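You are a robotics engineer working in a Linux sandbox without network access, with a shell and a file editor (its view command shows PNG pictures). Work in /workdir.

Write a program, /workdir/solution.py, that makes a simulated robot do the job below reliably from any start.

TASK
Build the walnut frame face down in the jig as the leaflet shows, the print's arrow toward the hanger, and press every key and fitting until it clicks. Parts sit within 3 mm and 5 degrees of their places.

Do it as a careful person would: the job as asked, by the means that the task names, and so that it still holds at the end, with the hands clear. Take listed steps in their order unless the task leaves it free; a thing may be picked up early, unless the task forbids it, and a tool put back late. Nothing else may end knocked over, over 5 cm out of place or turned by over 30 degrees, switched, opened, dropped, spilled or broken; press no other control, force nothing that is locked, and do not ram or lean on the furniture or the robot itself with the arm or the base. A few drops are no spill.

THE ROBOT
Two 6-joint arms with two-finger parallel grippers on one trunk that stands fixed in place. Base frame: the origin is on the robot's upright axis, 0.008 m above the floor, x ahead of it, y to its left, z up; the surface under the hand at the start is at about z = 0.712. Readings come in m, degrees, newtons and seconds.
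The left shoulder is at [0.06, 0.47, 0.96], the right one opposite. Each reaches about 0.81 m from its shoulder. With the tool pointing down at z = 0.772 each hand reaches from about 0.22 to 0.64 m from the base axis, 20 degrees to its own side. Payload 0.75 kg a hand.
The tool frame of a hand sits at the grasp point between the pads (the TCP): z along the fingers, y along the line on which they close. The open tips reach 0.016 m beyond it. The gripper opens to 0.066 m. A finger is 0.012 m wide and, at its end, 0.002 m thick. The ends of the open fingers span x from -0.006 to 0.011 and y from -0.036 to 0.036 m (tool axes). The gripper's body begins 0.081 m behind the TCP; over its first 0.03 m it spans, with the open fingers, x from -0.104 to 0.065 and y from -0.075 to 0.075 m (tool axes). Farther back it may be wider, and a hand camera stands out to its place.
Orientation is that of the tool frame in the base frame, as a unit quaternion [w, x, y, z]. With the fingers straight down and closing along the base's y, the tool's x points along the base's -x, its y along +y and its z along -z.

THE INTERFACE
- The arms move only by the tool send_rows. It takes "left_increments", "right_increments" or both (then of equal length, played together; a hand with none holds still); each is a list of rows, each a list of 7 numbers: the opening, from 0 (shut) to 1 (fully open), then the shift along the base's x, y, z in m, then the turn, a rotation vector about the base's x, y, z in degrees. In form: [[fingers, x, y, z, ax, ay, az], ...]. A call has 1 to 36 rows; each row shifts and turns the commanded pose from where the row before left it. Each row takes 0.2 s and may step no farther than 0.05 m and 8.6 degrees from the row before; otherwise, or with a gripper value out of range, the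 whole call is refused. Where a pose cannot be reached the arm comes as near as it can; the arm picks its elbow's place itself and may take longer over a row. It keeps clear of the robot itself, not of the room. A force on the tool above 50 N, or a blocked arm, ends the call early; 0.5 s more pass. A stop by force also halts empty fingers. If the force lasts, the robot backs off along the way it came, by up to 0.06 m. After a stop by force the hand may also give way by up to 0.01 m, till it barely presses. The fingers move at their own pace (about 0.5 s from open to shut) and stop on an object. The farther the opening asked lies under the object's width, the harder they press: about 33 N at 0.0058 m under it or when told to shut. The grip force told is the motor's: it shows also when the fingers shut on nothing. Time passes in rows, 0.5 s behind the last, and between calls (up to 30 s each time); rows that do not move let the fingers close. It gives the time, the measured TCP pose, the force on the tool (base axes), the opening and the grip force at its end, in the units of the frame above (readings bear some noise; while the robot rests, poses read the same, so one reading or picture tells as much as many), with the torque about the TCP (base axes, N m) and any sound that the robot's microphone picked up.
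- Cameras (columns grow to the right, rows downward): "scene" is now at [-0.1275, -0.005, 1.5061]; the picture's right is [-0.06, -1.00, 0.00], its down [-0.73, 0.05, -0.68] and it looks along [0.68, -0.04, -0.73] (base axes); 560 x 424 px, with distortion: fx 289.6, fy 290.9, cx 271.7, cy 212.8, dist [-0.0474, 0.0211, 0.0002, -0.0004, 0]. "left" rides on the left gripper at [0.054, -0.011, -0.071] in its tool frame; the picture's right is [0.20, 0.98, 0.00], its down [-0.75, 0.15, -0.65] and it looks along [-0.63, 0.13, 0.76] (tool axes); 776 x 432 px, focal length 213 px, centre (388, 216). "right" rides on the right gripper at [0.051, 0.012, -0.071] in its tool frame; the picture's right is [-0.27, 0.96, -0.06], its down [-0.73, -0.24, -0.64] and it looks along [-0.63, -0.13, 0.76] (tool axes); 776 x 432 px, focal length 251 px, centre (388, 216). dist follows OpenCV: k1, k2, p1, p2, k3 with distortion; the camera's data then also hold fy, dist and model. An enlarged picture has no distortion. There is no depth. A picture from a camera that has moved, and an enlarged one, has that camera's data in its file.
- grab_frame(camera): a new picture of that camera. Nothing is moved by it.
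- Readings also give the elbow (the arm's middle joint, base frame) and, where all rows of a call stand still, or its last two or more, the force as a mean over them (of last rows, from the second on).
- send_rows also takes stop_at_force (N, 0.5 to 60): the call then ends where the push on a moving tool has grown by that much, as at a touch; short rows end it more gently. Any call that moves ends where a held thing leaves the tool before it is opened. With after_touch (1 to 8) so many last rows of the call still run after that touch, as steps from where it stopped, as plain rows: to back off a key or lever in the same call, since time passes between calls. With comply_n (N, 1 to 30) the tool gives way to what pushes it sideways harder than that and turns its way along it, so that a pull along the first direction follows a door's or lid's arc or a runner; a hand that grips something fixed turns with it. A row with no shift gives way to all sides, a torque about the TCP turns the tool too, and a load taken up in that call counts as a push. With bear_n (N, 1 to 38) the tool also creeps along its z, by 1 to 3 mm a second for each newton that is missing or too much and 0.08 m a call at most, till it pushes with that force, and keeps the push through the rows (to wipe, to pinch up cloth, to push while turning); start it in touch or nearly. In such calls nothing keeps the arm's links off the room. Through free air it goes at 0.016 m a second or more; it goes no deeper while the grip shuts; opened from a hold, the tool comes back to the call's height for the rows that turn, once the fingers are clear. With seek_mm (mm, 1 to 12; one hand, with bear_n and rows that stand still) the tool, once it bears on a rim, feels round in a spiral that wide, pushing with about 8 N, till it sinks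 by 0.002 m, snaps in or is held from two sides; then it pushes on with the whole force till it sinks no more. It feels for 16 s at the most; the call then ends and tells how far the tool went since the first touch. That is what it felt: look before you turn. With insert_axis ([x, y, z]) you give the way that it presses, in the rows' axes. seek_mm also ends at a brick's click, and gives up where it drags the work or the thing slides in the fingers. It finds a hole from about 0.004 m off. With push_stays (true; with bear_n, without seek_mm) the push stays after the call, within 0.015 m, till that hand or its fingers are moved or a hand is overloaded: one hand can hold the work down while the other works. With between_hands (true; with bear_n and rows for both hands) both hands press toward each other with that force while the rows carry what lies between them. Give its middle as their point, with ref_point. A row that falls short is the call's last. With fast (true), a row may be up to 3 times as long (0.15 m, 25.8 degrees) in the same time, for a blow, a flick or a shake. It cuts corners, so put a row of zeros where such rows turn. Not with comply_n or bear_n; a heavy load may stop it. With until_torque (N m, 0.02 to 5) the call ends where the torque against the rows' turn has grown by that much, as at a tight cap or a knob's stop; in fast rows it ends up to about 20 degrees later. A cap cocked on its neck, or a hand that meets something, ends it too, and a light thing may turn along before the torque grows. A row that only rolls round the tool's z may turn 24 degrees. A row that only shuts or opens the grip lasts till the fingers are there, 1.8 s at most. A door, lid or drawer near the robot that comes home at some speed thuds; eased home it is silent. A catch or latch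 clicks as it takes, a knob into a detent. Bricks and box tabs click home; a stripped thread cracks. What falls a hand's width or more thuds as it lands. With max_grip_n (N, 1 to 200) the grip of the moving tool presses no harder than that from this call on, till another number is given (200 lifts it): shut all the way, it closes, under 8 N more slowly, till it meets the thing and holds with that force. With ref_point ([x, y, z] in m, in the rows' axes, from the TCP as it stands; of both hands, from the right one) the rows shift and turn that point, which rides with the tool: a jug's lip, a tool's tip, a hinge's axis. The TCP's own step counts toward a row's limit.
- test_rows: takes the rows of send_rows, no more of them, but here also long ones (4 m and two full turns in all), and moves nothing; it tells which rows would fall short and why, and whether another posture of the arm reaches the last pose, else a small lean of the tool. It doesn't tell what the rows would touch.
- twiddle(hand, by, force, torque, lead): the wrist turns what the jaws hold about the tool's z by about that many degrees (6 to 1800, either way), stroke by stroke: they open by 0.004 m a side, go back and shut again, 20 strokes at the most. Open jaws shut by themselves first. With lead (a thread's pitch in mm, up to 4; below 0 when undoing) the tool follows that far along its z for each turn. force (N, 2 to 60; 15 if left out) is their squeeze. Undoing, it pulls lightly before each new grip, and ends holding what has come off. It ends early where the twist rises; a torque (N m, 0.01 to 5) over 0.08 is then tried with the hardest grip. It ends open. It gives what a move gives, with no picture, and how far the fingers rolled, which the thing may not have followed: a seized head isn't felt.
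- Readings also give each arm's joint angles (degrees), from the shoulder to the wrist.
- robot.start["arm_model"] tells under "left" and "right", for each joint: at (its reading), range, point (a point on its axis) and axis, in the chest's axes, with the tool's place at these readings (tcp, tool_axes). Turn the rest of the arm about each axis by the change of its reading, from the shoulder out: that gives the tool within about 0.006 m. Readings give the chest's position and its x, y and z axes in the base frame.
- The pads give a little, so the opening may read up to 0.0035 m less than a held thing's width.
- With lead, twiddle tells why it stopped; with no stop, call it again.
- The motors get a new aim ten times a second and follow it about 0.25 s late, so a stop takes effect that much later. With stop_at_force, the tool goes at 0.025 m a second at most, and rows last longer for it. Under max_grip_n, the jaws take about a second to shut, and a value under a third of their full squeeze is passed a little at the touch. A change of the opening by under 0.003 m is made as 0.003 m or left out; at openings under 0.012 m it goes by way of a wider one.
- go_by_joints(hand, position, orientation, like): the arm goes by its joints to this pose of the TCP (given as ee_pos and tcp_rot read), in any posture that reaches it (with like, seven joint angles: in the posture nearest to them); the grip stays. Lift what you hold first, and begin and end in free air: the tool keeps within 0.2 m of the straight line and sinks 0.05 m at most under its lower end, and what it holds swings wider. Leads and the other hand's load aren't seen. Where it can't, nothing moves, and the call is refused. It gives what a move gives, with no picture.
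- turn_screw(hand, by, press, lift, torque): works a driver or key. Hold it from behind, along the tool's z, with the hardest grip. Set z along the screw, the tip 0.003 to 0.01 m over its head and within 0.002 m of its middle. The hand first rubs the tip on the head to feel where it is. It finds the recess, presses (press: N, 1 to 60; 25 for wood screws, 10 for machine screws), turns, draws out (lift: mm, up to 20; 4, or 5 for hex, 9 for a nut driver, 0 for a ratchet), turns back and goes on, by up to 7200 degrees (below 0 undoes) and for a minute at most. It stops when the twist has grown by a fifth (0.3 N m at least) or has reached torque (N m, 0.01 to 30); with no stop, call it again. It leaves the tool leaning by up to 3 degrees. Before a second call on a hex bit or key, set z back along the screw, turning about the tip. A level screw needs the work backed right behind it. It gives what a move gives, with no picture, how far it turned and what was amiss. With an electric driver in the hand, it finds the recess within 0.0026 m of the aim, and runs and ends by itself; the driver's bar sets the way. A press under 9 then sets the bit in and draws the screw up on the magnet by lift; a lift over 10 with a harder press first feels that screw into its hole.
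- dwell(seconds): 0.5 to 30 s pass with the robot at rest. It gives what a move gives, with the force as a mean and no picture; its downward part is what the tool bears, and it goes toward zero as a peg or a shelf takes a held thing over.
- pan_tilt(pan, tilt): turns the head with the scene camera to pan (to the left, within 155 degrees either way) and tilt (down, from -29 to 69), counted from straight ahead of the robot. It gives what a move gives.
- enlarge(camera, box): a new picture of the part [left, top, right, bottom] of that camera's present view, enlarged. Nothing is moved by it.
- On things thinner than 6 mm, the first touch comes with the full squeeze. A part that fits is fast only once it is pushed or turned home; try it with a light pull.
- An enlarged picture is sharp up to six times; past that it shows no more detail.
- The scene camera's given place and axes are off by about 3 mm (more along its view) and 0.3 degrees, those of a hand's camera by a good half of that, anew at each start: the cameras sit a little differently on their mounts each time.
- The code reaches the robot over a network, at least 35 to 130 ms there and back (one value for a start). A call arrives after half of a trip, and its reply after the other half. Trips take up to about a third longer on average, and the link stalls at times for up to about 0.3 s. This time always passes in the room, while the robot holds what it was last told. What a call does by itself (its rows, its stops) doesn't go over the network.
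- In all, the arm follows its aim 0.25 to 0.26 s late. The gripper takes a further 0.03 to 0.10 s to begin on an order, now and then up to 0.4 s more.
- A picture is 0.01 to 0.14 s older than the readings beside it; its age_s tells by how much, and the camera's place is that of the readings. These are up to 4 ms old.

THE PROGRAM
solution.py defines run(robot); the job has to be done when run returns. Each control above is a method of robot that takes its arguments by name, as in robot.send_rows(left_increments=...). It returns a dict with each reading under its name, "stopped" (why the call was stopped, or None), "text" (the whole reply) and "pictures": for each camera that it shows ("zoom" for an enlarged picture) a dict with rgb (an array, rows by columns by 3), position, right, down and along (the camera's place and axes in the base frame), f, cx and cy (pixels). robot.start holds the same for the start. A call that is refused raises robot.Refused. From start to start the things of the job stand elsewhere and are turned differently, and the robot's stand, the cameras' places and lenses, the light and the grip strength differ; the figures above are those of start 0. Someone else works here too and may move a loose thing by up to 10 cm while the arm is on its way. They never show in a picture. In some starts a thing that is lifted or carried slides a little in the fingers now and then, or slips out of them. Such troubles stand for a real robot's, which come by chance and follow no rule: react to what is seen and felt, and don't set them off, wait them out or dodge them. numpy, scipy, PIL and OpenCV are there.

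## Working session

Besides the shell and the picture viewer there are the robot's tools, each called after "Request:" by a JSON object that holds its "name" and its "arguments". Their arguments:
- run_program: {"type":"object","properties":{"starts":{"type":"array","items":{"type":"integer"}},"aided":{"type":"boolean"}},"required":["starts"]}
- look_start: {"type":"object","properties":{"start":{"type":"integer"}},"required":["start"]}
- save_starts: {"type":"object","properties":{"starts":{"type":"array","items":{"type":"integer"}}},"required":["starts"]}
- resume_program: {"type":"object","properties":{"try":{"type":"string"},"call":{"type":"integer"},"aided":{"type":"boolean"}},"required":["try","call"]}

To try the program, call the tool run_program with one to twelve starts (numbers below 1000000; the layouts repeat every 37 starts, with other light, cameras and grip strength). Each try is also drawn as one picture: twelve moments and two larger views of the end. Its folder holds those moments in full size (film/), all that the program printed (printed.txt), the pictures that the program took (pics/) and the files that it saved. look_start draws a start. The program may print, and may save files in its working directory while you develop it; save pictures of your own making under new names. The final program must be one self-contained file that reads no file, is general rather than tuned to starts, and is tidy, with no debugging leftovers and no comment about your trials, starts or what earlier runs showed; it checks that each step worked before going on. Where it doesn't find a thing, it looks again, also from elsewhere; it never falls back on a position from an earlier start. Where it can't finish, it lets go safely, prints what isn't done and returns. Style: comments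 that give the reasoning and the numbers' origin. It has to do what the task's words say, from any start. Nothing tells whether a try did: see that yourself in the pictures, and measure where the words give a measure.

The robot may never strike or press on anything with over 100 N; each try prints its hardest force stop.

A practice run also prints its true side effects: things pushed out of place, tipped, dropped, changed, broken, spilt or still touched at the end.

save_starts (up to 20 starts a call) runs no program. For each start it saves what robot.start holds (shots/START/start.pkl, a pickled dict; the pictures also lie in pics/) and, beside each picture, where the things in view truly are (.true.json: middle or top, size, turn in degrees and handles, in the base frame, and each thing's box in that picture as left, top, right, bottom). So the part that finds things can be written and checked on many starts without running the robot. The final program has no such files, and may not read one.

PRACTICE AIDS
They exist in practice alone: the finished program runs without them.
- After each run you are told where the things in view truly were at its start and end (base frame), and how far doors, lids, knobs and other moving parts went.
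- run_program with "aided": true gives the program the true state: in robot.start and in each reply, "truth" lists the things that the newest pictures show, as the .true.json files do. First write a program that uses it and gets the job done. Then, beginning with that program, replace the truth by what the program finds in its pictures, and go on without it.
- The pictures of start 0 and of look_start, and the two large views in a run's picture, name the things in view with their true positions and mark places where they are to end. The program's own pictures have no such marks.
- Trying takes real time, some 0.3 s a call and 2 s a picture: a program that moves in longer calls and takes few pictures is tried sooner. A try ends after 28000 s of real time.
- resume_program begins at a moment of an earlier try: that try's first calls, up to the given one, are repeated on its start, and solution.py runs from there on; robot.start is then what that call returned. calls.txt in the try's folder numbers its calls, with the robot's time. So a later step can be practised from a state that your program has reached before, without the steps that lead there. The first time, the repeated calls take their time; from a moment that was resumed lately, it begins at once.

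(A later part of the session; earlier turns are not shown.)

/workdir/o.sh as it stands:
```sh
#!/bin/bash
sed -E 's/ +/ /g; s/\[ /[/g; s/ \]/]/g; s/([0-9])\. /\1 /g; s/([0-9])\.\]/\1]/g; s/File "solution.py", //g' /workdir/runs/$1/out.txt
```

```bash
cd /workdir && sed -n 520,600p src/80_job.py; cat src/50_arm.py
```

```text
            else:
                arm.grip(max(arm.opening, arm.width + 0.01))
                arm.rise(0.03)


def roughness(view, hanger, side):
    """How much the colour varies along one edge of the hanger's bar: its teeth make it rough."""
    scale = hanger.shape.high[2] / DIM["boss_z"]
    x, y = np.meshgrid(np.arange(-8, 8, 0.25), side * (DIM["bar_w"] - np.array([0.8, 1.3, 1.8])))
    looks = opponent(view.sample(view.project(apply(hanger.T, np.dstack([x, y, np.full_like(x, DIM["bar_hi"])]) * scale))))
    note("  rough", side, norm(looks[:, 8:] - looks[:, :-8]).mean())
    return norm(looks[:, 8:] - looks[:, :-8]).mean()        # half a tooth apart


OFFSET = np.zeros(3)


class Seat:
    """Where a part belongs, given on each of the bodies that hold it, and how far it slides to get there."""

    def __init__(self, kind, depth, places):
        self.kind, self.depth, self.places, self.bodies = kind, depth, places, list(places)

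    @property
    def T(self):
        poses = [body.T @ place for body, place in self.places.items()]
        return nudged(poses[0], difference(poses[-1], poses[0]) / 2)


def key_seat(bench, first, second):
    """The socket in the mitre between two mouldings that follow each other."""
    c = DIM["notch_at"] / 2 ** 0.5
    places = {m: flat(*bench.mm(end * (DIM[m.kind] / 2 - c), c, DIM["height"] - DIM["key_z"]), end * 45 * DEG)
              for m, end in ((first, 1), (second, -1))}
    return Seat("key", bench.mm(DIM["key_z"]), places)


def button_seat(bench, moulding):
    return Seat("button", bench.mm(DIM["stud_z"]), {moulding: shift(bench.mm(0, DIM["stud_at"], DIM["height"]))})


def backing_seats(bench, backing):
    """The two buffers, and the hanger with its teeth toward the middle of the frame."""
    places = [("buffer", DIM["buffer_x"], side * DIM["buffer_y"]) for side in (1, -1)] + [("hanger", DIM["hanger_x"], 0)]
    return [Seat(kind, bench.mm(6), {backing: flat(*bench.mm(x, y, DIM["sheet_z"]), -90 * DEG)}) for kind, x, y in places]


# How a part may have moved between the fingers: along the tool's x and z, and about its y.
IN_HAND = np.diag([1.5 * MM, 0.3 * MM, 1.5 * MM, 1 * DEG, 2 * DEG, 0.7 * DEG])


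# ---------------------------------------------------------------------------------------------
# One arm. Paths are planned by the joints and sent as rows of the commanded pose.
# ---------------------------------------------------------------------------------------------

WIDEST = 0.066
DOWN = np.diag([-1.0, 1, -1])
TIP = np.array([3.85, 0, 16]) * MM      # the middle of the fingertips' edges, in the tool frame
CORNER = np.array([8.3, 0, 16]) * MM    # the end of these edges that is lower when the tool leans forward


class Trouble(Exception):
    """A step did not work; the message says what was seen or felt."""


class Link:
    """Passes calls to the robot and keeps the newest readings."""

    def __init__(self, robot):
        self.robot, self.readings, self.clicks = robot, robot.start, 0

    def call(self, name, **arguments):
        try:
            reply = getattr(self.robot, name)(**arguments)
        except self.robot.Refused as refusal:
            raise Trouble(f"{name} was refused: {refusal}") from refusal
        if "left_ee_pos" in reply:
            self.readings = reply
        self.clicks += any(word in str(reply.get("heard")) for word in ("snap", "click"))
        return reply

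    def picture(self, camera, box=None):
        if box is None:
            return self.call("grab_frame", camera=camera)["pictures"][camera]
        return self.call("enlarge", camera=camera, box=[int(round(b)) for b in box])["pictures"]["zoom"]


class Arm:
    # Friction stops each joint short of its command by this much, whichever way it turns, and
    # its load holds it off by the sag. Both were read from the joints in slow moves.
    PLAY = np.radians([0.13, 1.1, 0.32, 0.25, 0.25, 0.25])
    SAG = np.radians([0, 1.5, 0.37, 0, 0, 0])
    STIFFNESS = np.array([4.3, 4.3, 4.3, 2.5, 2.5, 2.5]) / DEG      # N m for each radian held off the command

    def __init__(self, link, bench, side):
        start = link.robot.start
        self.link, self.bench, self.side, self.sign = link, bench, side, 1 if side == "left" else -1
        self.nominal = self.chain = Chain(start, side)      # as the motors tell it, and as it truly is
        self.trim = np.eye(4)                               # what a look has added at this posture
        self.shoulder = self.nominal.points[1]
        self.lens = start["pictures"][side]
        self.mount = inv(read_pose(start, side)) @ camera_pose(self.lens)
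        self.command, self.samples = self.joints - self.SAG, 0
        self.opening = WIDEST
        self.held = None

    def reading(self, name):
        return np.array(self.link.readings[f"{self.side}_{name}"])

    @property
    def width(self):
        return float(self.reading("grip_width"))

    @property
    def joints(self):
        """The joint readings, refined to agree with the tool's pose, which is told more finely."""
        rough = np.radians(self.reading("joint angles"))[JOINTS]
        fine = self.nominal.solve(read_pose(self.link.readings, self.side), rough)
        return rough if fine is None or np.abs(fine - rough).max() > 1.5 * DEG else fine

    @property
    def pose(self):
        return self.trim @ self.chain.tool(self.joints)

    # ----- planning

    def allowed(self, q):
        """Within the joints' ranges, with elbow and wrist bent enough for rows to steer them."""
        margin = np.radians([5, 2, 12, 8, 8, 4])
        return q is not None and (q > self.chain.low + margin).all() and (q < self.chain.high - margin).all() and q[4] > 12 * DEG

    def reach(self, T):
        """The joint angles, elbow up and wrist bent downward, that put the tool at T, or None."""
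        out = apply(T, -0.2 * EZ) - self.chain.points[1]        # the wrist lies 0.2 m behind the TCP
        if not 0.17 < norm(out[:2]) < norm(out) + 1e-9 < 0.606:
            return None
        azimuth, fold = math.atan2(out[1], out[0]), math.acos(norm(out) / 0.606)
        rise = math.asin(out[2] / norm(out))
        # Upper arm and forearm are equally long; the upper arm rises at 78.8 degrees at reading 0.
        q = np.array([-self.sign * azimuth, 78.8 * DEG - rise - fold, 11.2 * DEG + 2 * fold, 0, 0, 0])
        _, _, axes = self.chain.links(q)
        ahead = -self.sign * axes[3]
        q[4] = math.acos(np.clip(ahead @ T[:3, 2], -1, 1))
        q[3] = math.atan2(cross(axes[4], cross(ahead, T[:3, 2])) @ axes[3], axes[4] @ cross(ahead, T[:3, 2]))
        q[5] = -self.sign * yaw_of(inv(self.chain.tool(q)) @ T)
        q = self.chain.solve(T, q)
        if q is not None:
            q[5] = wrap(q[5])
        return q if self.allowed(q) else None

    def within_reach(self, T):
        """T, drawn in toward the shoulder as far as needed."""
        inward = unit((self.shoulder - T[:3, 3]) * (1, 1, 0))
        for pull in np.arange(0, 0.3, 0.015):
            if self.reach(shift(inward * pull) @ T) is not None:
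                return shift(inward * pull) @ T
        raise Trouble(f"a pose is out of the {self.side} arm's reach")

    def room(self, q, skip=()):
        """The room around the hand, its load and the forearm at these joint angles."""
        T, joints, _ = self.chain.links(q)
        movers = [hand_at(T, max(self.opening, self.width))] + ([self.held.at(T @ self.held.T)] if self.held else [])
        return min(self.bench.room(movers, skip), self.forearm_room(joints))

    def forearm_room(self, joints):
        points = np.linspace(joints[2], joints[4], 12)      # its axis; it is 0.04 m in radius at most
        return min((b.distance(points, 0.07).min() for b in self.bench.bodies), default=0.07) - 0.04

    def line(self, T, q=None, step=0.015):
        """Joint angles along the straight way to T, from q or from where the arm is."""
        q = self.joints if q is None else q
        start = self.chain.tool(q)
        change = difference(inv(self.trim) @ T, start)
        path = []
        for share in np.linspace(0, 1, 2 + int(max(norm(change[:3]) / step, norm(change[3:]) / (7 * DEG))))[1:]:
            q = self.chain.solve(nudged(start, share * change), q)
            if q is None or (q < self.chain.low).any() or (q > self.chain.high).any():
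                raise Trouble(f"a straight move is out of the {self.side} arm's reach")
            path.append(q)
        return path

    def is_clear(self, path, margin):
        for a, b in zip(path, path[1:]):
            count = 2 + int(np.abs(b - a) @ (0.7, 0.7, 0.45, 0.25, 0.25, 0.12) / 0.035)     # lever arms in m
            if any(self.room(q) < margin for q in np.linspace(a, b, count)[1:]):
                return False
        return True

    def route(self, T):
        """Up, across and down to T, as low as leaves 2 cm of room on the way across."""
        here, goal = self.joints, self.reach(T)
        if goal is None:
            raise Trouble(f"a pose is out of the {self.side} arm's reach")

        def climb(q, height, pull):
            P = self.chain.tool(q)
            rise = max(0.02, self.bench.table + height - P[2, 3])
            path = [q]
            for up, inward in ((rise / 2, 0), (rise, 0)) + ((rise, pull),) * (pull > 0):
                way = EZ * up + unit((self.shoulder - P[:3, 3]) * (1, 1, 0)) * inward
                path += self.line(self.within_reach(shift(way) @ P), path[-1], 0.038)
            return path

        # Where the wrist has far to turn, a long load swings low, and the shoulder has to lift it farther.
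        for (pull, arch), height in itertools.product(((0, 0), (0.12, 0), (0, 15), (0, 30)), np.arange(0.06, 0.43, 0.04)):
            try:
                up, down = climb(here, height, pull), climb(goal, height, pull)
            except Trouble:
                continue
            for path in (up, down) if arch else ():
                path.append(path[-1] - np.eye(6)[1] * arch * DEG)
            if self.is_clear([up[-1], down[-1]], 0.02) and all(self.is_clear(p, min(0.006, self.room(p[0]) - MM)) for p in (up, down)):
                return up[1:] + down[::-1]
        raise Trouble(f"the {self.side} arm has no clear way")

    # ----- moving

    def rows(self, commands, step):
        """Rows that take the command through these joint angles, by straight lines in joint space."""
        rows, T = [], self.nominal.tool(self.command)
        for goal in commands:
            start = self.command
            speed = np.array([self.nominal.jacobian(q)[1] @ (goal - start) for q in np.linspace(start, goal, 5)])
            n = 1 + int(max(norm(speed[:, :3]).max() / step, norm(speed[:, 3:]).max() / (8.2 * DEG)))
            for q in np.linspace(start, goal, n + 1)[1:]:
                T, before = self.nominal.tool(q), T
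                change = difference(T, before)
                rows.append([self.opening / WIDEST, *change[:3].tolist(), *(change[3:] / DEG).tolist()])
            self.command = goal
        return rows

    def still(self, count):
        return [[self.opening / WIDEST, 0, 0, 0, 0, 0, 0]] * count

    def send(self, rows, **options):
        for first in range(0, len(rows), 36):
            reply = self.link.call("send_rows", **{self.side + "_increments": rows[first:first + 36]}, **options)
            if reply["stopped"]:
                break
        return reply

    def follow(self, path, push=None, step=0.04):
        """Move the joints through path, leading each by its play so that it comes to rest on the goal.
        With push (N, base axes) the tool is taken to be in touch with something, and bears on it so."""
        before, command, commands = self.joints, self.command, []
        load = 0 if push is None else self.jacobian(TIP)[:3].T @ push / self.STIFFNESS
        for goal in path:
            # A joint that is within 0.2 mm of its goal is best left well inside its play.
            way = np.sign(goal - before) * (np.abs(goal - before) > np.radians([0.02, 0.02, 0.03, 0.06, 0.06, 0.3]))
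            way[1] = way[1] or (0.75 if push is None else 1)
            lead = way * self.PLAY - self.SAG + load
            if np.abs(before + lead - command).max() > DEG:
                commands.append(command + 0.9 * (before + lead - command))      # first take up the play
            command, before = goal + lead, goal
            commands.append(command)
        rows = self.rows(commands, step)
        reply = self.send(rows + self.still(1))
        if reply["stopped"] or "out of reach" in reply["text"]:
            self.command, self.samples = self.joints - self.SAG, 0
            raise Trouble(f"the {self.side} arm was stopped: {reply['stopped'] or 'out of reach'}")
        if push is None:
            # What is missed is partly jitter, and partly stays at this posture: take the mean over the moves.
            self.samples = 1 if len(rows) > 8 else self.samples + 1
            missed = np.clip(before - self.joints, -4 * DEG, 4 * DEG) * (1, way[1] == 1, 1, 1, 1, 1)
            self.command = self.command - missed / min(self.samples + 0.3, 3)
        return reply

    def travel(self, T, opening=None):
        """Go to T by a clear way. The fingers take up the new opening only once they have risen clear."""
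        old, new = self.opening, self.opening if opening is None else min(opening, WIDEST)
        if new != old and self.room(self.joints) < 0.028:
            self.rise(0.025)
        self.trim, self.opening = np.eye(4), new
        self.follow(self.route(T))

    def straight(self, T, push=None, step=0.015):
        return self.follow(self.line(T, step=step), push)

    def through(self, poses):
        """Slowly through these poses, in light touch with something."""
        path = [self.joints]
        for T in poses:
            path += self.line(T, path[-1], 0.006)
        self.follow(path[1:], 0 * EZ)

    def jacobian(self, point):
        here, J = self.chain.jacobian(self.joints)
        J[:3] += cross(J[3:].T, here[:3, :3] @ point).T
        return J

    def miss(self, T, point):
        """How far a point of the tool frame is from where the pose T would put it."""
        return difference(T @ shift(point), self.pose @ shift(point))

    def small_step(self, twist, point):
        """The joints' turns for a small move, which gives up some tilt and height rather than cross the shoulder's play."""
        W = 1 / np.diag(spread(0.2, 0.6, 0.6, 0.25))
        A, b = np.r_[self.jacobian(point) * W[:, None], np.eye(6) / (1.5 * DEG)], np.r_[W * twist, np.zeros(6)]
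        step = np.linalg.lstsq(A, b)[0]
        if step[1] < 0 or twist[2] >= 0:
            step = np.insert(np.linalg.lstsq(np.delete(A, 1, 1), b)[0], 1, 0)
        return step

    def lower_to(self, T, point=TIP, within=1.5 * MM, tries=2):
        """Come down on T through free air; returns what is still missed."""
        self.straight(T)
        for _ in range(tries):
            miss = self.miss(T, point)
            if norm(miss[:2]) < within and miss[2] > -1.5 * MM:
                break
            self.follow([self.joints + self.small_step(miss, point)])
        return self.miss(T, point)

    def rub(self, offsets, force, point=TIP):
        """Bear down with this force and slide through these level offsets from where the tool is."""
        q = self.joints
        return self.follow([q + self.small_step(np.r_[offset[:2], 0, 0, 0, 0], point) for offset in offsets], -force * EZ)

    def rise(self, height):
        self.straight(self.within_reach(shift(height * EZ) @ self.pose))

    def park(self):
        """Beside the bench, out of the scene camera's view and of the other arm's way."""
        T = pose(tool_axes(self.sign * 30, 0), (0.25, self.sign * 0.58, 1.02))
        if norm(self.pose[:3, 3] - T[:3, 3]) > 0.07:
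            self.travel(T, None if self.held else WIDEST)

    def grip(self, opening, **options):
        self.opening = float(np.clip(opening, 0, WIDEST))
        self.send(self.still(3), **options)
        return self.width

    # ----- seeing

    def look(self, at=None, radius=0.03):
        """A picture by the hand's camera: all of its view, or enlarged about a point."""
        box = None
        if at is not None:
            whole = View(self.lens, self.pose, self.mount)
            ring = whole.project(at + radius * np.r_[np.eye(3), -np.eye(3)])
            half = whole.size * np.clip((np.ptp(ring, axis=0) / whole.size).max(), 0.2, 1) / 2
            middle = np.clip((ring.min(0) + ring.max(0)) / 2, half, whole.size - half)
            box = np.r_[middle - half, middle + half]
        return View(self.link.picture(self.side, box), self.pose, self.mount, self.side)

    def look_sharply(self):
        """All of the hand camera's view, from four enlarged tiles."""
        size = View(self.lens).size
        view = stitched([self.link.picture(self.side, np.r_[corner, np.add(corner, 0.52)] * np.tile(size, 2))
                         for corner in itertools.product((0, 0.48), repeat=2)])
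        view.T, view.mount, view.hand = self.pose, self.mount, self.side
        return view

    def riders(self):
        """What moves with the camera and shows in its pictures: the fingers, then any load."""
        return [Body("fingers", finger_shape(self.width), np.eye(4), self.side)] + ([self.held] if self.held else [])


def hand_at(T, opening, oversize=5):
    return Body("hand", hand_shape(round(opening, 3), oversize), T)


def tool_axes(heading, lean, roll=0.0, sway=0.0):
    """Fingers down, leaning so that they point toward heading, swayed to its left and rolled (degrees)."""
    return rot(EZ * heading * DEG) @ rot(EX * sway * DEG) @ rot(-EY * lean * DEG) @ DOWN @ rot(EZ * roll * DEG)
```

```bash
cd /workdir && cat src/60_bench.py src/75_grasps.py
```

```text
# ---------------------------------------------------------------------------------------------
# The bench: what is known of it, and how things are found on it.
# ---------------------------------------------------------------------------------------------

LOOSE = {"long": 2, "short": 2, "hanger": 1, "key": 4, "button": 4, "buffer": 2}
SHEETS = ["pane", "mount", "print", "backing"]      # in the order of the leaflet's steps 4 to 7
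ROUND = ("button", "buffer")
# How each material differs from the table's top, which cancels a camera's gain and colour cast:
# the ranges of log brightness, red - green and yellow - blue.
RANGES = {"table": ((-0.75, 0.3), (-0.06, 0.06), (-0.09, 0.09)),
          "ply": ((-0.15, 0.8), (0.15, 0.48), (0.2, 0.58)),
          "walnut": ((-0.85, 0.1), (0.22, 0.68), (0.08, 0.55)),
          "brass": ((-1.2, 1.0), (0.03, 0.65), (0.52, 2.5)),
          "black": ((-2.5, -0.45), (-0.02, 0.24), (-0.2, 0.12)),
          "white": ((0.15, 1.3), (-0.02, 0.24), (-0.2, 0.12))}
# For each kind: its material, and the height (mm) and outline by which it is sought from above.
STAMPS = {"jig": ("ply", DIM["plate_z"], box((-120, 120), (-145, 145), (0,))[[0, 1, 3, 2], :2]),
          "leaflet": ("white", 0, [(0, -210), (12, -210), (12, 210), (0, 210)]),
          "long": ("walnut", 24, [(-114, 0), (114, 0), (90, 24), (-90, 24)]),
          "short": ("walnut", 24, [(-89, 0), (89, 0), (65, 24), (-65, 24)]),
          "hanger": ("brass", 9, [(-22, -6), (22, -6), (22, 6), (-22, 6)]),
          "key": ("brass", 7, lathe([(8, 0)])[:, :2]),
          "button": ("black", 6, lathe([(13, 0)])[:, :2]),
          "buffer": ("white", 12, lathe([(7, 0)])[:, :2])}
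ENOUGH = {"buffer": 0.45}       # the share of edges that must show; a buffer's shaded side is as dull as the table


class Chart:
    """A view redrawn from straight above, true for things at one height."""

    def __init__(self, view, middle, half, z, cell=1.5 * MM):
        self.cell = cell
        x, y = np.meshgrid(*[np.arange(m - h, m + h, cell) for m, h in zip(middle, half)])
        self.points = np.dstack([x, y, np.full_like(x, z)])
        uv = np.clip(view.project(self.points), -1, 9999)
        self.seen = view.inside(uv)
        self.looks = opponent(cv2.blur(view.sample(uv), (3, 3)))

    def like(self, material, table):
        low, high = np.array(RANGES[material]).T
        step = (self.looks - table) / (0.36, 1, 1)
        return (((step > low) & (step < high)).all(-1) & self.seen).astype(np.float32)

    def matches(self, likeness, outline, yaws, count):
        """Where the outline is filled and a band around it is not: (score, x, y, yaw), best first."""
        r = int(norm(outline).max() / self.cell) + 6
        best, turned = np.full(likeness.shape, -1.0), np.zeros(likeness.shape)
        for yaw in yaws:
            inside = np.zeros((2 * r + 1, 2 * r + 1), np.float32)
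            corners = outline @ rot(EZ * yaw)[:2, :2].T / self.cell + r
            cv2.fillPoly(inside, [np.round(corners * 16).astype(np.int32)], 1, shift=4)
            band = cv2.dilate(inside, np.ones((9, 9))) - cv2.dilate(inside, np.ones((3, 3)))
            score = cv2.filter2D(likeness, -1, inside / inside.sum() - 0.6 * band / band.sum(), borderType=cv2.BORDER_CONSTANT)
            turned[score > best] = yaw
            best = np.maximum(best, score)
        out = []
        while len(out) < count and best.max() > 0.25:
            at = np.unravel_index(best.argmax(), best.shape)
            out.append((best[at], *self.points[at][:2], turned[at]))
            cv2.circle(best, (int(at[1]), int(at[0])), int(0.013 / self.cell), -1, -1)
        return out


class Bench:
    def __init__(self):
        self.scale, self.table = 1.0, 0.72      # both only a first guess, until the arms have measured them
        self.bodies = []
        self.jig = self.rack = None
        # The robot's own deck, with the margin that the arms keep from it.
        self.platform = Body("platform", Shape([Solid(box((0, 0.205), (-0.65, 0.65), (0.7, 0.855)), "unknown")], 0.01), np.eye(4))

    def make(self, kind, T):
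        return Body(kind, make_shape(kind, self.scale), T)

    def of(self, *kinds):
        return [b for b in self.bodies if b.kind in kinds]

    def mm(self, *values):
        """Kit millimetres in metres."""
        return np.array(values, float).squeeze() * self.scale * MM

    def room(self, movers, skip=()):
        """The least room between these bodies and the bench or anything on it."""
        gaps = [apply(m.T, m.shape.corners)[:, 2].min() - self.table for m in movers]
        return min(gaps + [m.gap(b) for m in movers for b in self.bodies + [self.platform] if b not in skip])

    def rescale(self, factor):
        """Make everything larger about the jig's middle."""
        origin = self.jig.T[:3, 3].copy()
        self.scale *= factor
        self.table = origin[2] + factor * (self.table - origin[2])
        for body in self.of("jig", "rack", *LOOSE, *SHEETS):
            body.T = shift((factor - 1) * (body.T[:3, 3] - origin)) @ body.T
            body.shape = make_shape(body.kind, self.scale)

    def table_look(self, view, others=()):
        """The colour of the bare table in this view."""
        chart = Chart(view, (0.47, 0), (0.22, 0.45), self.table, 0.01)
        bare = chart.seen.ravel() & (view.cast(self.bodies + list(others), view.project(chart.points.reshape(-1, 3)))[1] == TABLE)
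        return np.median(chart.looks.reshape(-1, 3)[bare if bare.sum() > 10 else slice(None)], 0)

    def settle(self, view, body, reach, others=(), yaws=(0,), free=spread(4, 0.3, 0, 8)):
        """Fit a body that lies within reach of its pose, trying these further yaws; returns the match."""
        bodies = [b for b in self.bodies if b is not body] + [body, *others]
        middle, T0, tries = body.middle, body.T, []
        pixels = view.f / norm(middle - view.camera[:3, 3])
        for yaw in yaws:
            body.T = shift(middle) @ turn(EZ * yaw * DEG) @ shift(-middle) @ T0
            move, score = slide(view, [Edges(view, body, bodies if others else [body])], reach * pixels, max(1, round(pixels * 0.7 * MM)))
            tries.append((score, shift(view.on_plane(view.project(middle) + move, middle[2]) - middle) @ body.T))
        results = []
        for _, body.T in sorted(tries, key=lambda t: -t[0])[:3]:
            share, count = fit([view], bodies, [body], [([body], free)], (max(5, pixels * 4 * MM), max(3, pixels * 1.2 * MM), 3))[body]
            results.append((share * count / (count + 3), body.T))
        match, body.T = max(results, key=lambda r: r[0])
        return match

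    def overlaps(self, body):
        points = apply(body.T, np.r_[body.shape.points, [s.centre for s in body.shape.solids]])
        return any(b is not body and b.distance(points).min() < -2.5 * MM for b in self.bodies)

    def seek(self, view, kind, count, middle=(0.5, 0), half=(0.32, 0.58), others=(), free=spread(4, 0.3, 0, 8)):
        """Add up to count parts of a kind that show in the view and are not known yet; returns them."""
        material, height, outline = STAMPS[kind]
        chart = Chart(view, middle, half, self.table + self.mm(height))
        likeness = chart.like(material, self.table_look(view, others))
        stamp_yaws = {"long": range(0, 360, 4), "short": range(0, 360, 4), "hanger": range(0, 180, 10)}.get(kind, (0,))
        fit_yaws = range(0, 180, 15) if kind == "key" else (0,) if kind in ROUND else (0, 180)
        scored = []
        for _, x, y, yaw in chart.matches(likeness, self.mm(*outline), np.radians(stamp_yaws), 60):
            body = self.make(kind, flat(x, y, self.table, yaw))
            hidden = view.cast([b for b in self.bodies if b.kind != "pane"] + list(others), view.project([body.middle]))[0][0] < 9
            if not hidden and not any(s > 0.85 and b.distance([body.middle])[0] < 3 * MM for s, b in scored):
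                scored.append((self.settle(view, body, 7 * MM, others, fit_yaws, free), body))
        found = []
        for score, body in sorted(scored, key=lambda s: -s[0]):
            if score > ENOUGH.get(kind, 0.6) and len(found) < count and not self.overlaps(body):
                self.bodies.append(body)
                found.append(body)
        return found

    def survey(self, view):
        """Find the jig, the leaflet, the rack with its sheets, and the loose parts in the scene's picture."""
        table = self.table_look(view)

        def stamp(kind, middle, half, yaws):
            material, height, outline = STAMPS[kind]
            chart = Chart(view, middle, half, self.table + height * MM, 3 * MM)
            found = chart.matches(chart.like(material, table), np.array(outline) * MM, np.radians(yaws), 1)
            if not found:
                raise Trouble(f"the {kind} was not seen")
            return flat(*found[0][1:3], self.table + height * MM, found[0][3])

        self.jig = self.make("jig", stamp("jig", (0.5, 0), (0.3, 0.4), range(-30, 31, 3)))
        if fit([view], [self.jig], [self.jig], [([self.jig], spread(30, 50, 0, 3))], (30, 15, 6, 3))[self.jig][0] < 0.6:
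            raise Trouble("the jig's edges were not seen")
        # One picture can't tell a larger jig from a nearer one: set it on the table and scale it.
        eye, seen = view.camera[:3, 3], self.jig.T[:3, 3]
        self.scale = (eye[2] - self.table) / (eye[2] - seen[2] + DIM["plate_z"] * MM)
        self.jig = self.make("jig", pose(self.jig.T[:3, :3], eye + (seen - eye) * self.scale))
        # The leaflet is an A3 board that leans back by 30 degrees.
        wedge = np.r_[box((0, 0.15), (-0.21, 0.21), (0,)), box((0.15,), (-0.21, 0.21), (0.26,))]
        leaflet = stamp("leaflet", apply(self.jig.T, 0.2 * EX), (0.12, 0.35), range(-21, 22))
        self.bodies = [self.jig, Body("leaflet", Shape([Solid(wedge, "white")], 0.01), leaflet)]
        self.find_rack(view, table)
        self.find_dispenser(view, table)
        for kind, count in LOOSE.items():
            self.seek(view, kind, count)

    def sheet_in_slot(self, kind, slot, lean=3.2 * DEG):
        """A sheet on its long edge, leaning back against its rail; the backing's studs face the robot."""
        toward = -1 if kind == "backing" else 1
        foot = self.mm((slot - 1.5) * DIM["slot"] - 0.5, 0, DIM["rack_z"])
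        upright = pose(np.c_[EZ, -toward * EY, toward * EX], self.mm(-1.5 * toward, 0, DIM["sheet_x"]))
        return self.make(kind, self.rack.T @ pose(rot(EY * lean), foot) @ upright)

    def find_rack(self, view, table):
        """The rack is found by its front rail, which stands clear, and then fitted together with its sheets."""
        chart = Chart(view, (0.5, 0), (0.3, 0.55), self.table + self.mm(12), 3 * MM)
        likeness = chart.like("ply", table) * (self.jig.distance(chart.points.reshape(-1, 3)) > 0.015).reshape(chart.seen.shape)
        tries = []
        for _, x, y, yaw in chart.matches(likeness, self.mm((-8, -75), (8, -75), (8, 75), (-8, 75)), [yaw_of(self.jig.T)], 6):
            self.rack = self.make("rack", flat(x, y, self.table, yaw) @ shift(self.mm(66, 0, 0)))
            group = [self.rack] + [self.sheet_in_slot(kind, slot) for slot, kind in enumerate(SHEETS)]
            move, middle = slide(view, [Edges(view, b, group) for b in group], 30)[0], self.rack.middle
            for body in group:
                body.T = shift(view.on_plane(view.project(middle) + move, middle[2]) - middle) @ body.T
            match = fit([view], self.bodies + group, group, [(group, spread(5, 0.5, 0, 1))], (10, 4, 3))
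            tries.append((np.mean([share for share, _ in match.values()]), group))
        match, group = max(tries, key=lambda t: t[0], default=(0, None))
        if match < 0.5:
            raise Trouble("the rack with its four sheets was not seen")
        self.rack = group[0]
        self.bodies += group

    def find_dispenser(self, view, table):
        """The blue-grey label dispenser to the left of the kit becomes a block to keep away from."""
        chart = Chart(view, (0.5, 0.56), (0.18, 0.18), self.table, 4 * MM)
        bright, red, yellow = np.moveaxis(chart.looks - table, 2, 0)
        dark = (bright < 0) & (red - yellow > 0.05) & (chart.like("walnut", table) == 0) & chart.seen
        count, labels, stats, _ = cv2.connectedComponentsWithStats(cv2.morphologyEx(dark.astype(np.uint8), cv2.MORPH_OPEN, np.ones((9, 9))))
        if count > 1:
            spots = chart.points[labels == 1 + stats[1:, cv2.CC_STAT_AREA].argmax()]
            foot = spots[spots[:, 1] < spots[:, 1].min() + 0.03]
            block = box((foot[:, 0].min(), foot[:, 0].max()), foot[:, 1].min() + np.array([0.005, 0.12]), (0, 0.085))
            self.bodies.append(Body("dispenser", Shape([Solid(block, "unknown")], 0.01), shift(self.table * EZ)))

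    def sides(self):
        """Where the mouldings belong, going round: far, left, near, right."""
        return [self.jig.T @ turn(EZ * k * 90 * DEG) @ flat(self.mm(DIM["long" if k % 2 else "short"] / 2), 0, 0, 90 * DEG) for k in range(4)]


# ---------------------------------------------------------------------------------------------
# Grasps. The jig lies at the edge of both arms' reach, so the tool has to lean there, and a part
# must be taken with the lean that it will be set down with. The fingers always close level.
# ---------------------------------------------------------------------------------------------

# For each kind: the turns (degrees) that leave it the same; the twist that closing fingers take out;
# the places along it (mm); and the ways to span it: heading, width, the fingertips' y and z, and a cost.
MOULDING = ((0,), 8, (0, 25, -25, 45, -45), [(h, *span) for h in (0, 180) for span in ((30, 15, 6.5, 0), (24, 12, 17, 2))])
HOLDS = {"long": MOULDING, "short": MOULDING,
         "key": ((0, 180), 18, (0,), ((0, 8.8, 0, 8.5, 0), (90, 13.6, 0, 8.5, 1.5))),
         "hanger": ((0,), 15, (0,), [(h, 44 if h % 180 else 12, 0, 5, h % 180 / 60) for h in (0, 90, 180, 270)]),
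         "button": (range(0, 360, 15), 0, (0,), ((0, 24, 0, 5, 0),)),
         "buffer": (range(0, 360, 15), 0, (0,), ((0, 15, 0, 5, 0),))}
LEANS = (-40, -34, -27, -19, -10, 0, 10, 19, 27, 34, 40, 46)      # below 0, the camera is on the upper side


BITE = 12       # how far (mm) the fingers reach over a sheet's edge; the mount's border is 21 wide


class Grasp:
    """The tool's pose T in a part's frame, from its axes R and the fingertips' place."""

    def __init__(self, R, tip, width, cost, label):
        self.T, self.width, self.cost, self.label = pose(R, tip - R @ TIP), width, cost, label


def grasps_of(bench, kind):
    _, _, places, spans = HOLDS[kind]
    return [Grasp(tool_axes(heading, lean), bench.mm(along, y, z), bench.mm(width), cost + ((lean + 4) / 25) ** 2 + (along / 35) ** 2, (heading, lean, along, z))
            for (heading, width, y, z, cost), lean, along in itertools.product(spans, LEANS, places)]


def sheet_grasps(bench, edge):
    """By its faces, at the top (1) or bottom (-1) edge; off the middle, to stay clear of the moulding's stud."""
    grasps = []
    for flip, slant, along in itertools.product((1, -1), (0, 15, -15, 30, -30), (25, -25)):
        y, z = flip * EZ, rot(EZ * slant * DEG) @ (-edge * EX)
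        tip = bench.mm(edge * (DIM["sheet_x"] - BITE), along, DIM["sheet_z"] / 2)
        grasps.append(Grasp(np.c_[cross(y, z), y, z], tip, bench.mm(DIM["sheet_z"]), (slant / 25) ** 2, (flip, slant, along)))
    return grasps


class Stance:
    """An arm's tool at the pose T, in a grasp of a part that is then at place."""

    def __init__(self, arm, grasp, part, place, T, cost):
        self.arm, self.grasp, self.part, self.place, self.T = arm, grasp, part, place, T
        # A stretched arm is soft and steers badly; at 0.606 m from the shoulder, the wrist is at its end.
        stretch = math.dist(T[:3, 3] - 0.2 * T[:3, 2], arm.chain.points[1])
        self.cost = cost + grasp.cost + (max(0, stretch - 0.52) / 0.037) ** 2 if stretch < 0.598 else math.inf

    def play(self):
        """How far each finger can stand off the part; 0 if the stance is not possible, with 6 mm of reach in hand."""
        arm, q = self.arm, self.arm.reach(self.T)
        if q is None or abs(q[5]) > 152 * DEG or arm.reach(shift(6 * MM * unit(self.T[:3, 3] - arm.shoulder)) @ self.T) is None:
            return 0
        for play, oversize in ((7 * MM, 5), (3 * MM, 5), (3 * MM, 0.5)) if arm.forearm_room(arm.chain.links(q)[1]) > 5 * MM else ():
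            self.cramp = (play < 5 * MM) + 3 * (oversize < 5)
            hands = (hand_at(shift(h * EZ) @ self.T, self.grasp.width + 2 * play, oversize) for h in (0, 0.02))
            if all(arm.bench.room([hand], skip=[self.part]) > min(1.5, 1.5 * oversize) * MM for hand in hands):
                return play
        return 0


def stances(arms, grasps, part, places, twists=(0,)):
    """For each arm and grasp, the stances within reach, cheapest first. Places tilted against the first one cost more."""
    found, tilts = {}, [tilt_of(inv(places[0]) @ place) / DEG for place in places]
    for arm, grasp in itertools.product(arms, grasps):
        pinch, options = shift(apply(grasp.T, TIP)), []
        for (tilt, place), yaw, twist in itertools.product(zip(tilts, places), HOLDS.get(part.kind, [(0,)])[0], twists):
            there = place @ turn(EZ * yaw * DEG)
            T = there @ pinch @ turn(EZ * twist * DEG) @ inv(pinch) @ grasp.T if twist else there @ grasp.T
            options.append(Stance(arm, grasp, part, there, T, tilt / (4 if part.shape.radius > 0.05 else 1) + 3 * bool(twist)))
        found[arm, grasp] = sorted((s for s in options if s.cost < math.inf), key=lambda s: s.cost)
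    return found


def best_pair(takes, leaves, limit=math.inf):
    """(cost, stance, stance) for taking and leaving with one arm and grasp; only (limit,) if none costs less."""
    best = (limit,)
    both = [(a, leaves[key]) for key, a in takes.items() if a and leaves[key]]
    for firsts, seconds in sorted(both, key=lambda pair: pair[0][0].cost + pair[1][0].cost):
        a = next((s for s in firsts if s.cost + seconds[0].cost < best[0] and s.play), None)
        b = a and next((s for s in seconds if s.cost + a.cost < best[0] and s.play), None)
        if b:
            best = min(best, (a.cost + b.cost + a.cramp + max(0, b.cramp - 1), a, b), key=lambda pair: pair[0])
    return best


def free_spots(bench, part):
    """Poses at which the part can rest for a while: on the empty jig, or on the table before it."""
    yaws = (0,) if part.kind in ROUND else (45, 135, 0, 90) if part.kind == "key" else range(0, 360, 30)
    spots = [(x, y, -DIM["plate_z"]) for x in (-160, -190) for y in (0, 50, -50, 100, -100)]
    spots += [(x, y, -DIM["plate_z"]) for x in (-120, -60) for y in (210, -210, 280)]
    if part.kind in ("long", "short"):
        spots = [(x, y, 0) for x in (-20, 0) for y in (0, 25, -25)] + spots
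    for spot, yaw in itertools.product(spots, yaws):
        T = bench.jig.T @ flat(*bench.mm(*spot), yaw * DEG) @ shift(-part.shape.centre * (1, 1, 0))
        there, lifted = part.at(T), part.at(shift(8 * MM * EZ) @ T)
        on_table = apply(inv(bench.jig.T) @ T, part.shape.corners)[:, 0].min() > -0.225      # its edge is 0.235 m from the jig's middle
        if on_table and lifted.gap(bench.jig) > 7 * MM and all(there.gap(b) > 0.012 for b in bench.bodies if b not in (part, bench.jig)):
            yield T


def next_leg(arms, part, places):
    """How to take the part and where to carry it: to one of its places, or else to a spot from which another
    grasp or the other arm can. Returns the cost, the stances to take and to leave it, and whether it is then there."""
    bench, twist = arms[0].bench, HOLDS[part.kind][1]
    grasps = grasps_of(bench, part.kind)
    takes, leaves = stances(arms, grasps, part, [part.T], {0, twist, -twist}), stances(arms, grasps, part, places)
    least = [best_pair(s, s)[0] / 2 for s in (takes, leaves)]
    if math.inf in least:
        raise Trouble(f"no hand can {'take' if least[0] == math.inf else 'place'} the {part.kind}")
    best, detour = (*best_pair(takes, leaves), True), 4.0       # the cost of a second grasp
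    for spot in free_spots(bench, part):
        if best[0] < sum(least) + detour:
            break
        between = stances(arms, grasps, part, [spot])
        first = best_pair(takes, between, best[0] - detour - least[1])
        second = best_pair(between, leaves, best[0] - detour - first[0]) if first[1:] else ()
        if second[1:]:
            best = (first[0] + second[0] + detour, *first[1:], False)
        detour += 0.05      # the spots come in the order of preference
    if len(best) < 4:
        raise Trouble(f"no way was found to pass the {part.kind} on")
    return best
```

```bash
cd /workdir && for s in 12 13 14 15 16 17 18 19 20 21; do echo "== $s"; ./o.sh 027_start$s | cut -c1-250; done; cat src/70_calibration.py
```

```text
== 12
[50 108s] scale 0.9358395914614789
[50 108s] missing key
[68 124s] found key [620.85 -547.84 726.63]
[69 126s] state saved 69
== 13
[50 107s] scale 0.9279303343584102
[50 107s] state saved 50
== 14
[50 106s] scale 1.0120694505015
[50 106s] state saved 50
== 15
[12 10s] line 2032, in run line 2068, in go line 1445, in prepare line 1127, in survey <run_path>.Trouble: the jig's edges were not seen
== 16
[50 107s] scale 0.9423649414858021
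[50 107s] state saved 50
== 17
[50 113s] scale 0.9736241082683211
[50 113s] missing button
[63 127s] found button [650.95 -215.14 726.06]
[64 131s] state saved 64
== 18
[51 117s] scale 0.972445878129173
[51 117s] missing key
[64 130s] found key [220.58 34.46 726.68]
[65 134s] state saved 65
== 19
[50 123s] scale 0.9996466980517753
[50 123s] state saved 50
== 20
[51 110s] scale 0.9848498788686185
[51 110s] missing key
[64 121s] found key [341.42 -375.53 726.76]
[64 121s] missing key
[83 140s] found key [222.45 64.68 726.73]
[83 140s] missing button
[97 154s] found button [228.14 -344.47 725.78]
[97 154s] missing button
[121 178s] found button [189.55 -405.45 725.77]
[122 181s] state saved 122
== 21
[50 109s] scale 0.9707838369220959
[50 109s] missing button
[63 123s] found button [650.24 -305.31 725.95]
[64 126s] state saved 64


# ---------------------------------------------------------------------------------------------
# Calibration. The motors' readings are off by degrees, so each arm first looks at the jig from
# several postures; the errors that explain these pictures are then built into its chain.
# ---------------------------------------------------------------------------------------------

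# Short of the jig's middle and above it (m); the tool's lean, roll and sway (degrees); the opening (m).
# The first ones keep well away, since the hand may still be 5 cm from where it is read.
POSTURES = [(0.06, 0.2, 5, 0, 0, 0.066), (0.1, 0.18, 10, -60, 0, 0.05), (0.22, 0.1, 5, 100, 0, 0.066),
            (0.03, 0.08, 20, 75, 20, 0.025), (-0.02, 0.09, 30, 150, 0, 0.04), (0.08, 0.06, 5, 0, 0, 0.03),
            (0.03, 0.08, 20, -75, -20, 0.025), (0, 0.1, 25, -140, 0, 0.05), (0.2, 0.07, 0, -100, 0, 0.066)]
# How far each error of Chain.bent is expected to go.
LEEWAY = np.r_[np.radians([3, 1, 1, 4, 4, 4]), [12 * MM] * 3, [0.5 * DEG] * 3, [0.7 * MM] * 2, [0.5 * MM] * 3, [0.25 * DEG] * 3]


class Sighting:
    """One picture of the jig, and the tool's pose that it gives."""

    def __init__(self, arm):
        self.arm, self.q, self.view, self.fingers = arm, arm.joints, arm.look(), arm.riders()[0]

    def match(self, search=False):
        bench, view = self.arm.bench, self.view
        view.T, view.mount = self.arm.chain.tool(self.q), self.arm.mount
        bodies = bench.bodies + [self.fingers]
        if search:
            aim_camera(view, bodies, [bench.jig] + bench.of("long", "short"), 60, (-7, -3.5, 0, 3.5, 7), (0.92, 1, 1.08))
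        free = spread(15, 15, 4, 4)
        share, count = fit([view], bodies, [bench.jig], [([view], free)], (12, 8, 5, 3) if search else (8, 4, 3))[bench.jig]
        self.good = share > 0.68 and count > 100
        # On top of the picture's own doubt, the gears' backlash leaves 0.6 mm and 0.15 degrees.
        doubt = free @ np.linalg.inv(fit.information) @ free + spread(0.6, 0.6, 0.15, 0.15) ** 2
        self.weight = np.linalg.cholesky(np.linalg.inv(doubt)).T
        return self.good

    def scaled(self, factor):
        return shift((factor - 1) * (self.view.camera[:3, 3] - self.arm.bench.jig.T[:3, 3])) @ self.view.T


class Calibration:
    def __init__(self, bench, arms):
        self.bench, self.arms, self.sightings = bench, arms, []
        self.first_scale, self.errors = bench.scale, np.zeros((2, 20))

    def run(self):
        for arm in self.arms:
            for posture in POSTURES:
                self.sight(arm, *posture)
            arm.park()
            self.seat_camera(arm)
        for _ in range(2):
            for sighting in self.sightings:
                sighting.match()
            self.solve()
        for arm in self.arms:
            if sum(s.good for s in self.sightings if s.arm is arm) < 5:
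                raise Trouble(f"the {arm.side} camera did not show the jig often enough")

    def sight(self, arm, short, height, lean, roll, sway, opening):
        middle = self.bench.jig.T[:3, 3]
        out = unit((middle - arm.shoulder) * (1, 1, 0))
        short = min(short, (middle - arm.shoulder) @ out - 0.3)
        T = arm.within_reach(pose(tool_axes(math.atan2(out[1], out[0]) / DEG, lean, roll, sway), middle - short * out + height * EZ))
        while arm.room(arm.reach(T)) < 0.028:
            T = arm.within_reach(shift(0.02 * EZ) @ T)
        trusted = sum(s.good for s in self.sightings if s.arm is arm)
        if trusted < 2 and height < 0.15:
            T = arm.within_reach(shift(0.12 * EZ) @ T)
        arm.travel(T, opening)
        sighting = Sighting(arm)
        self.sightings.append(sighting)
        if (trusted > 2 and sighting.match()) or sighting.match(search=True):
            self.solve()

    def seat_camera(self, arm):
        """The fingers show where the camera truly sits on the hand."""
        offsets = []
        for s in self.sightings:
            if s.arm is arm:
                probe = Body("fingers", s.fingers.shape, np.eye(4), arm.side)
                if fit([s.view], [probe], [probe], [([probe], spread(2, 2))], (12, 6, 3))[probe][0] > 0.5:
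                    offsets.append(probe.T[:3, 3])
        if not offsets:
            raise Trouble(f"the {arm.side} camera did not show the fingers")
        arm.mount = shift(-np.median(offsets, 0)) @ arm.mount

    def solve(self):
        """Both arms' errors and the kit's scale, which the arms' known lengths give."""
        good = [s for s in self.sightings if s.good]

        def misfit(x):
            chains = {arm: arm.nominal.bent(e * LEEWAY) for arm, e in zip(self.arms, x[1:].reshape(2, 20))}
            factor = (1 + 0.015 * x[0]) * self.first_scale / self.bench.scale
            misses = np.array([s.weight @ difference(s.scaled(factor), chains[s.arm].tool(s.q)) for s in good])
            return np.r_[(misses / (1 + (norm(misses)[:, None] / 5) ** 2) ** 0.25).ravel(), x]     # wild ones count less

        x = least_squares(misfit, np.r_[(self.bench.scale / self.first_scale - 1) / 0.015, self.errors.ravel()],
                          diff_step=None, ftol=1e-4, max_nfev=15).x
        factor = (1 + 0.015 * x[0]) * self.first_scale / self.bench.scale
        for s in self.sightings:
            s.view.T = s.scaled(factor)
        self.bench.rescale(factor)
        self.errors = x[1:].reshape(2, 20)
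        for arm, errors in zip(self.arms, self.errors):
            arm.chain = arm.nominal.bent(errors * LEEWAY)
```

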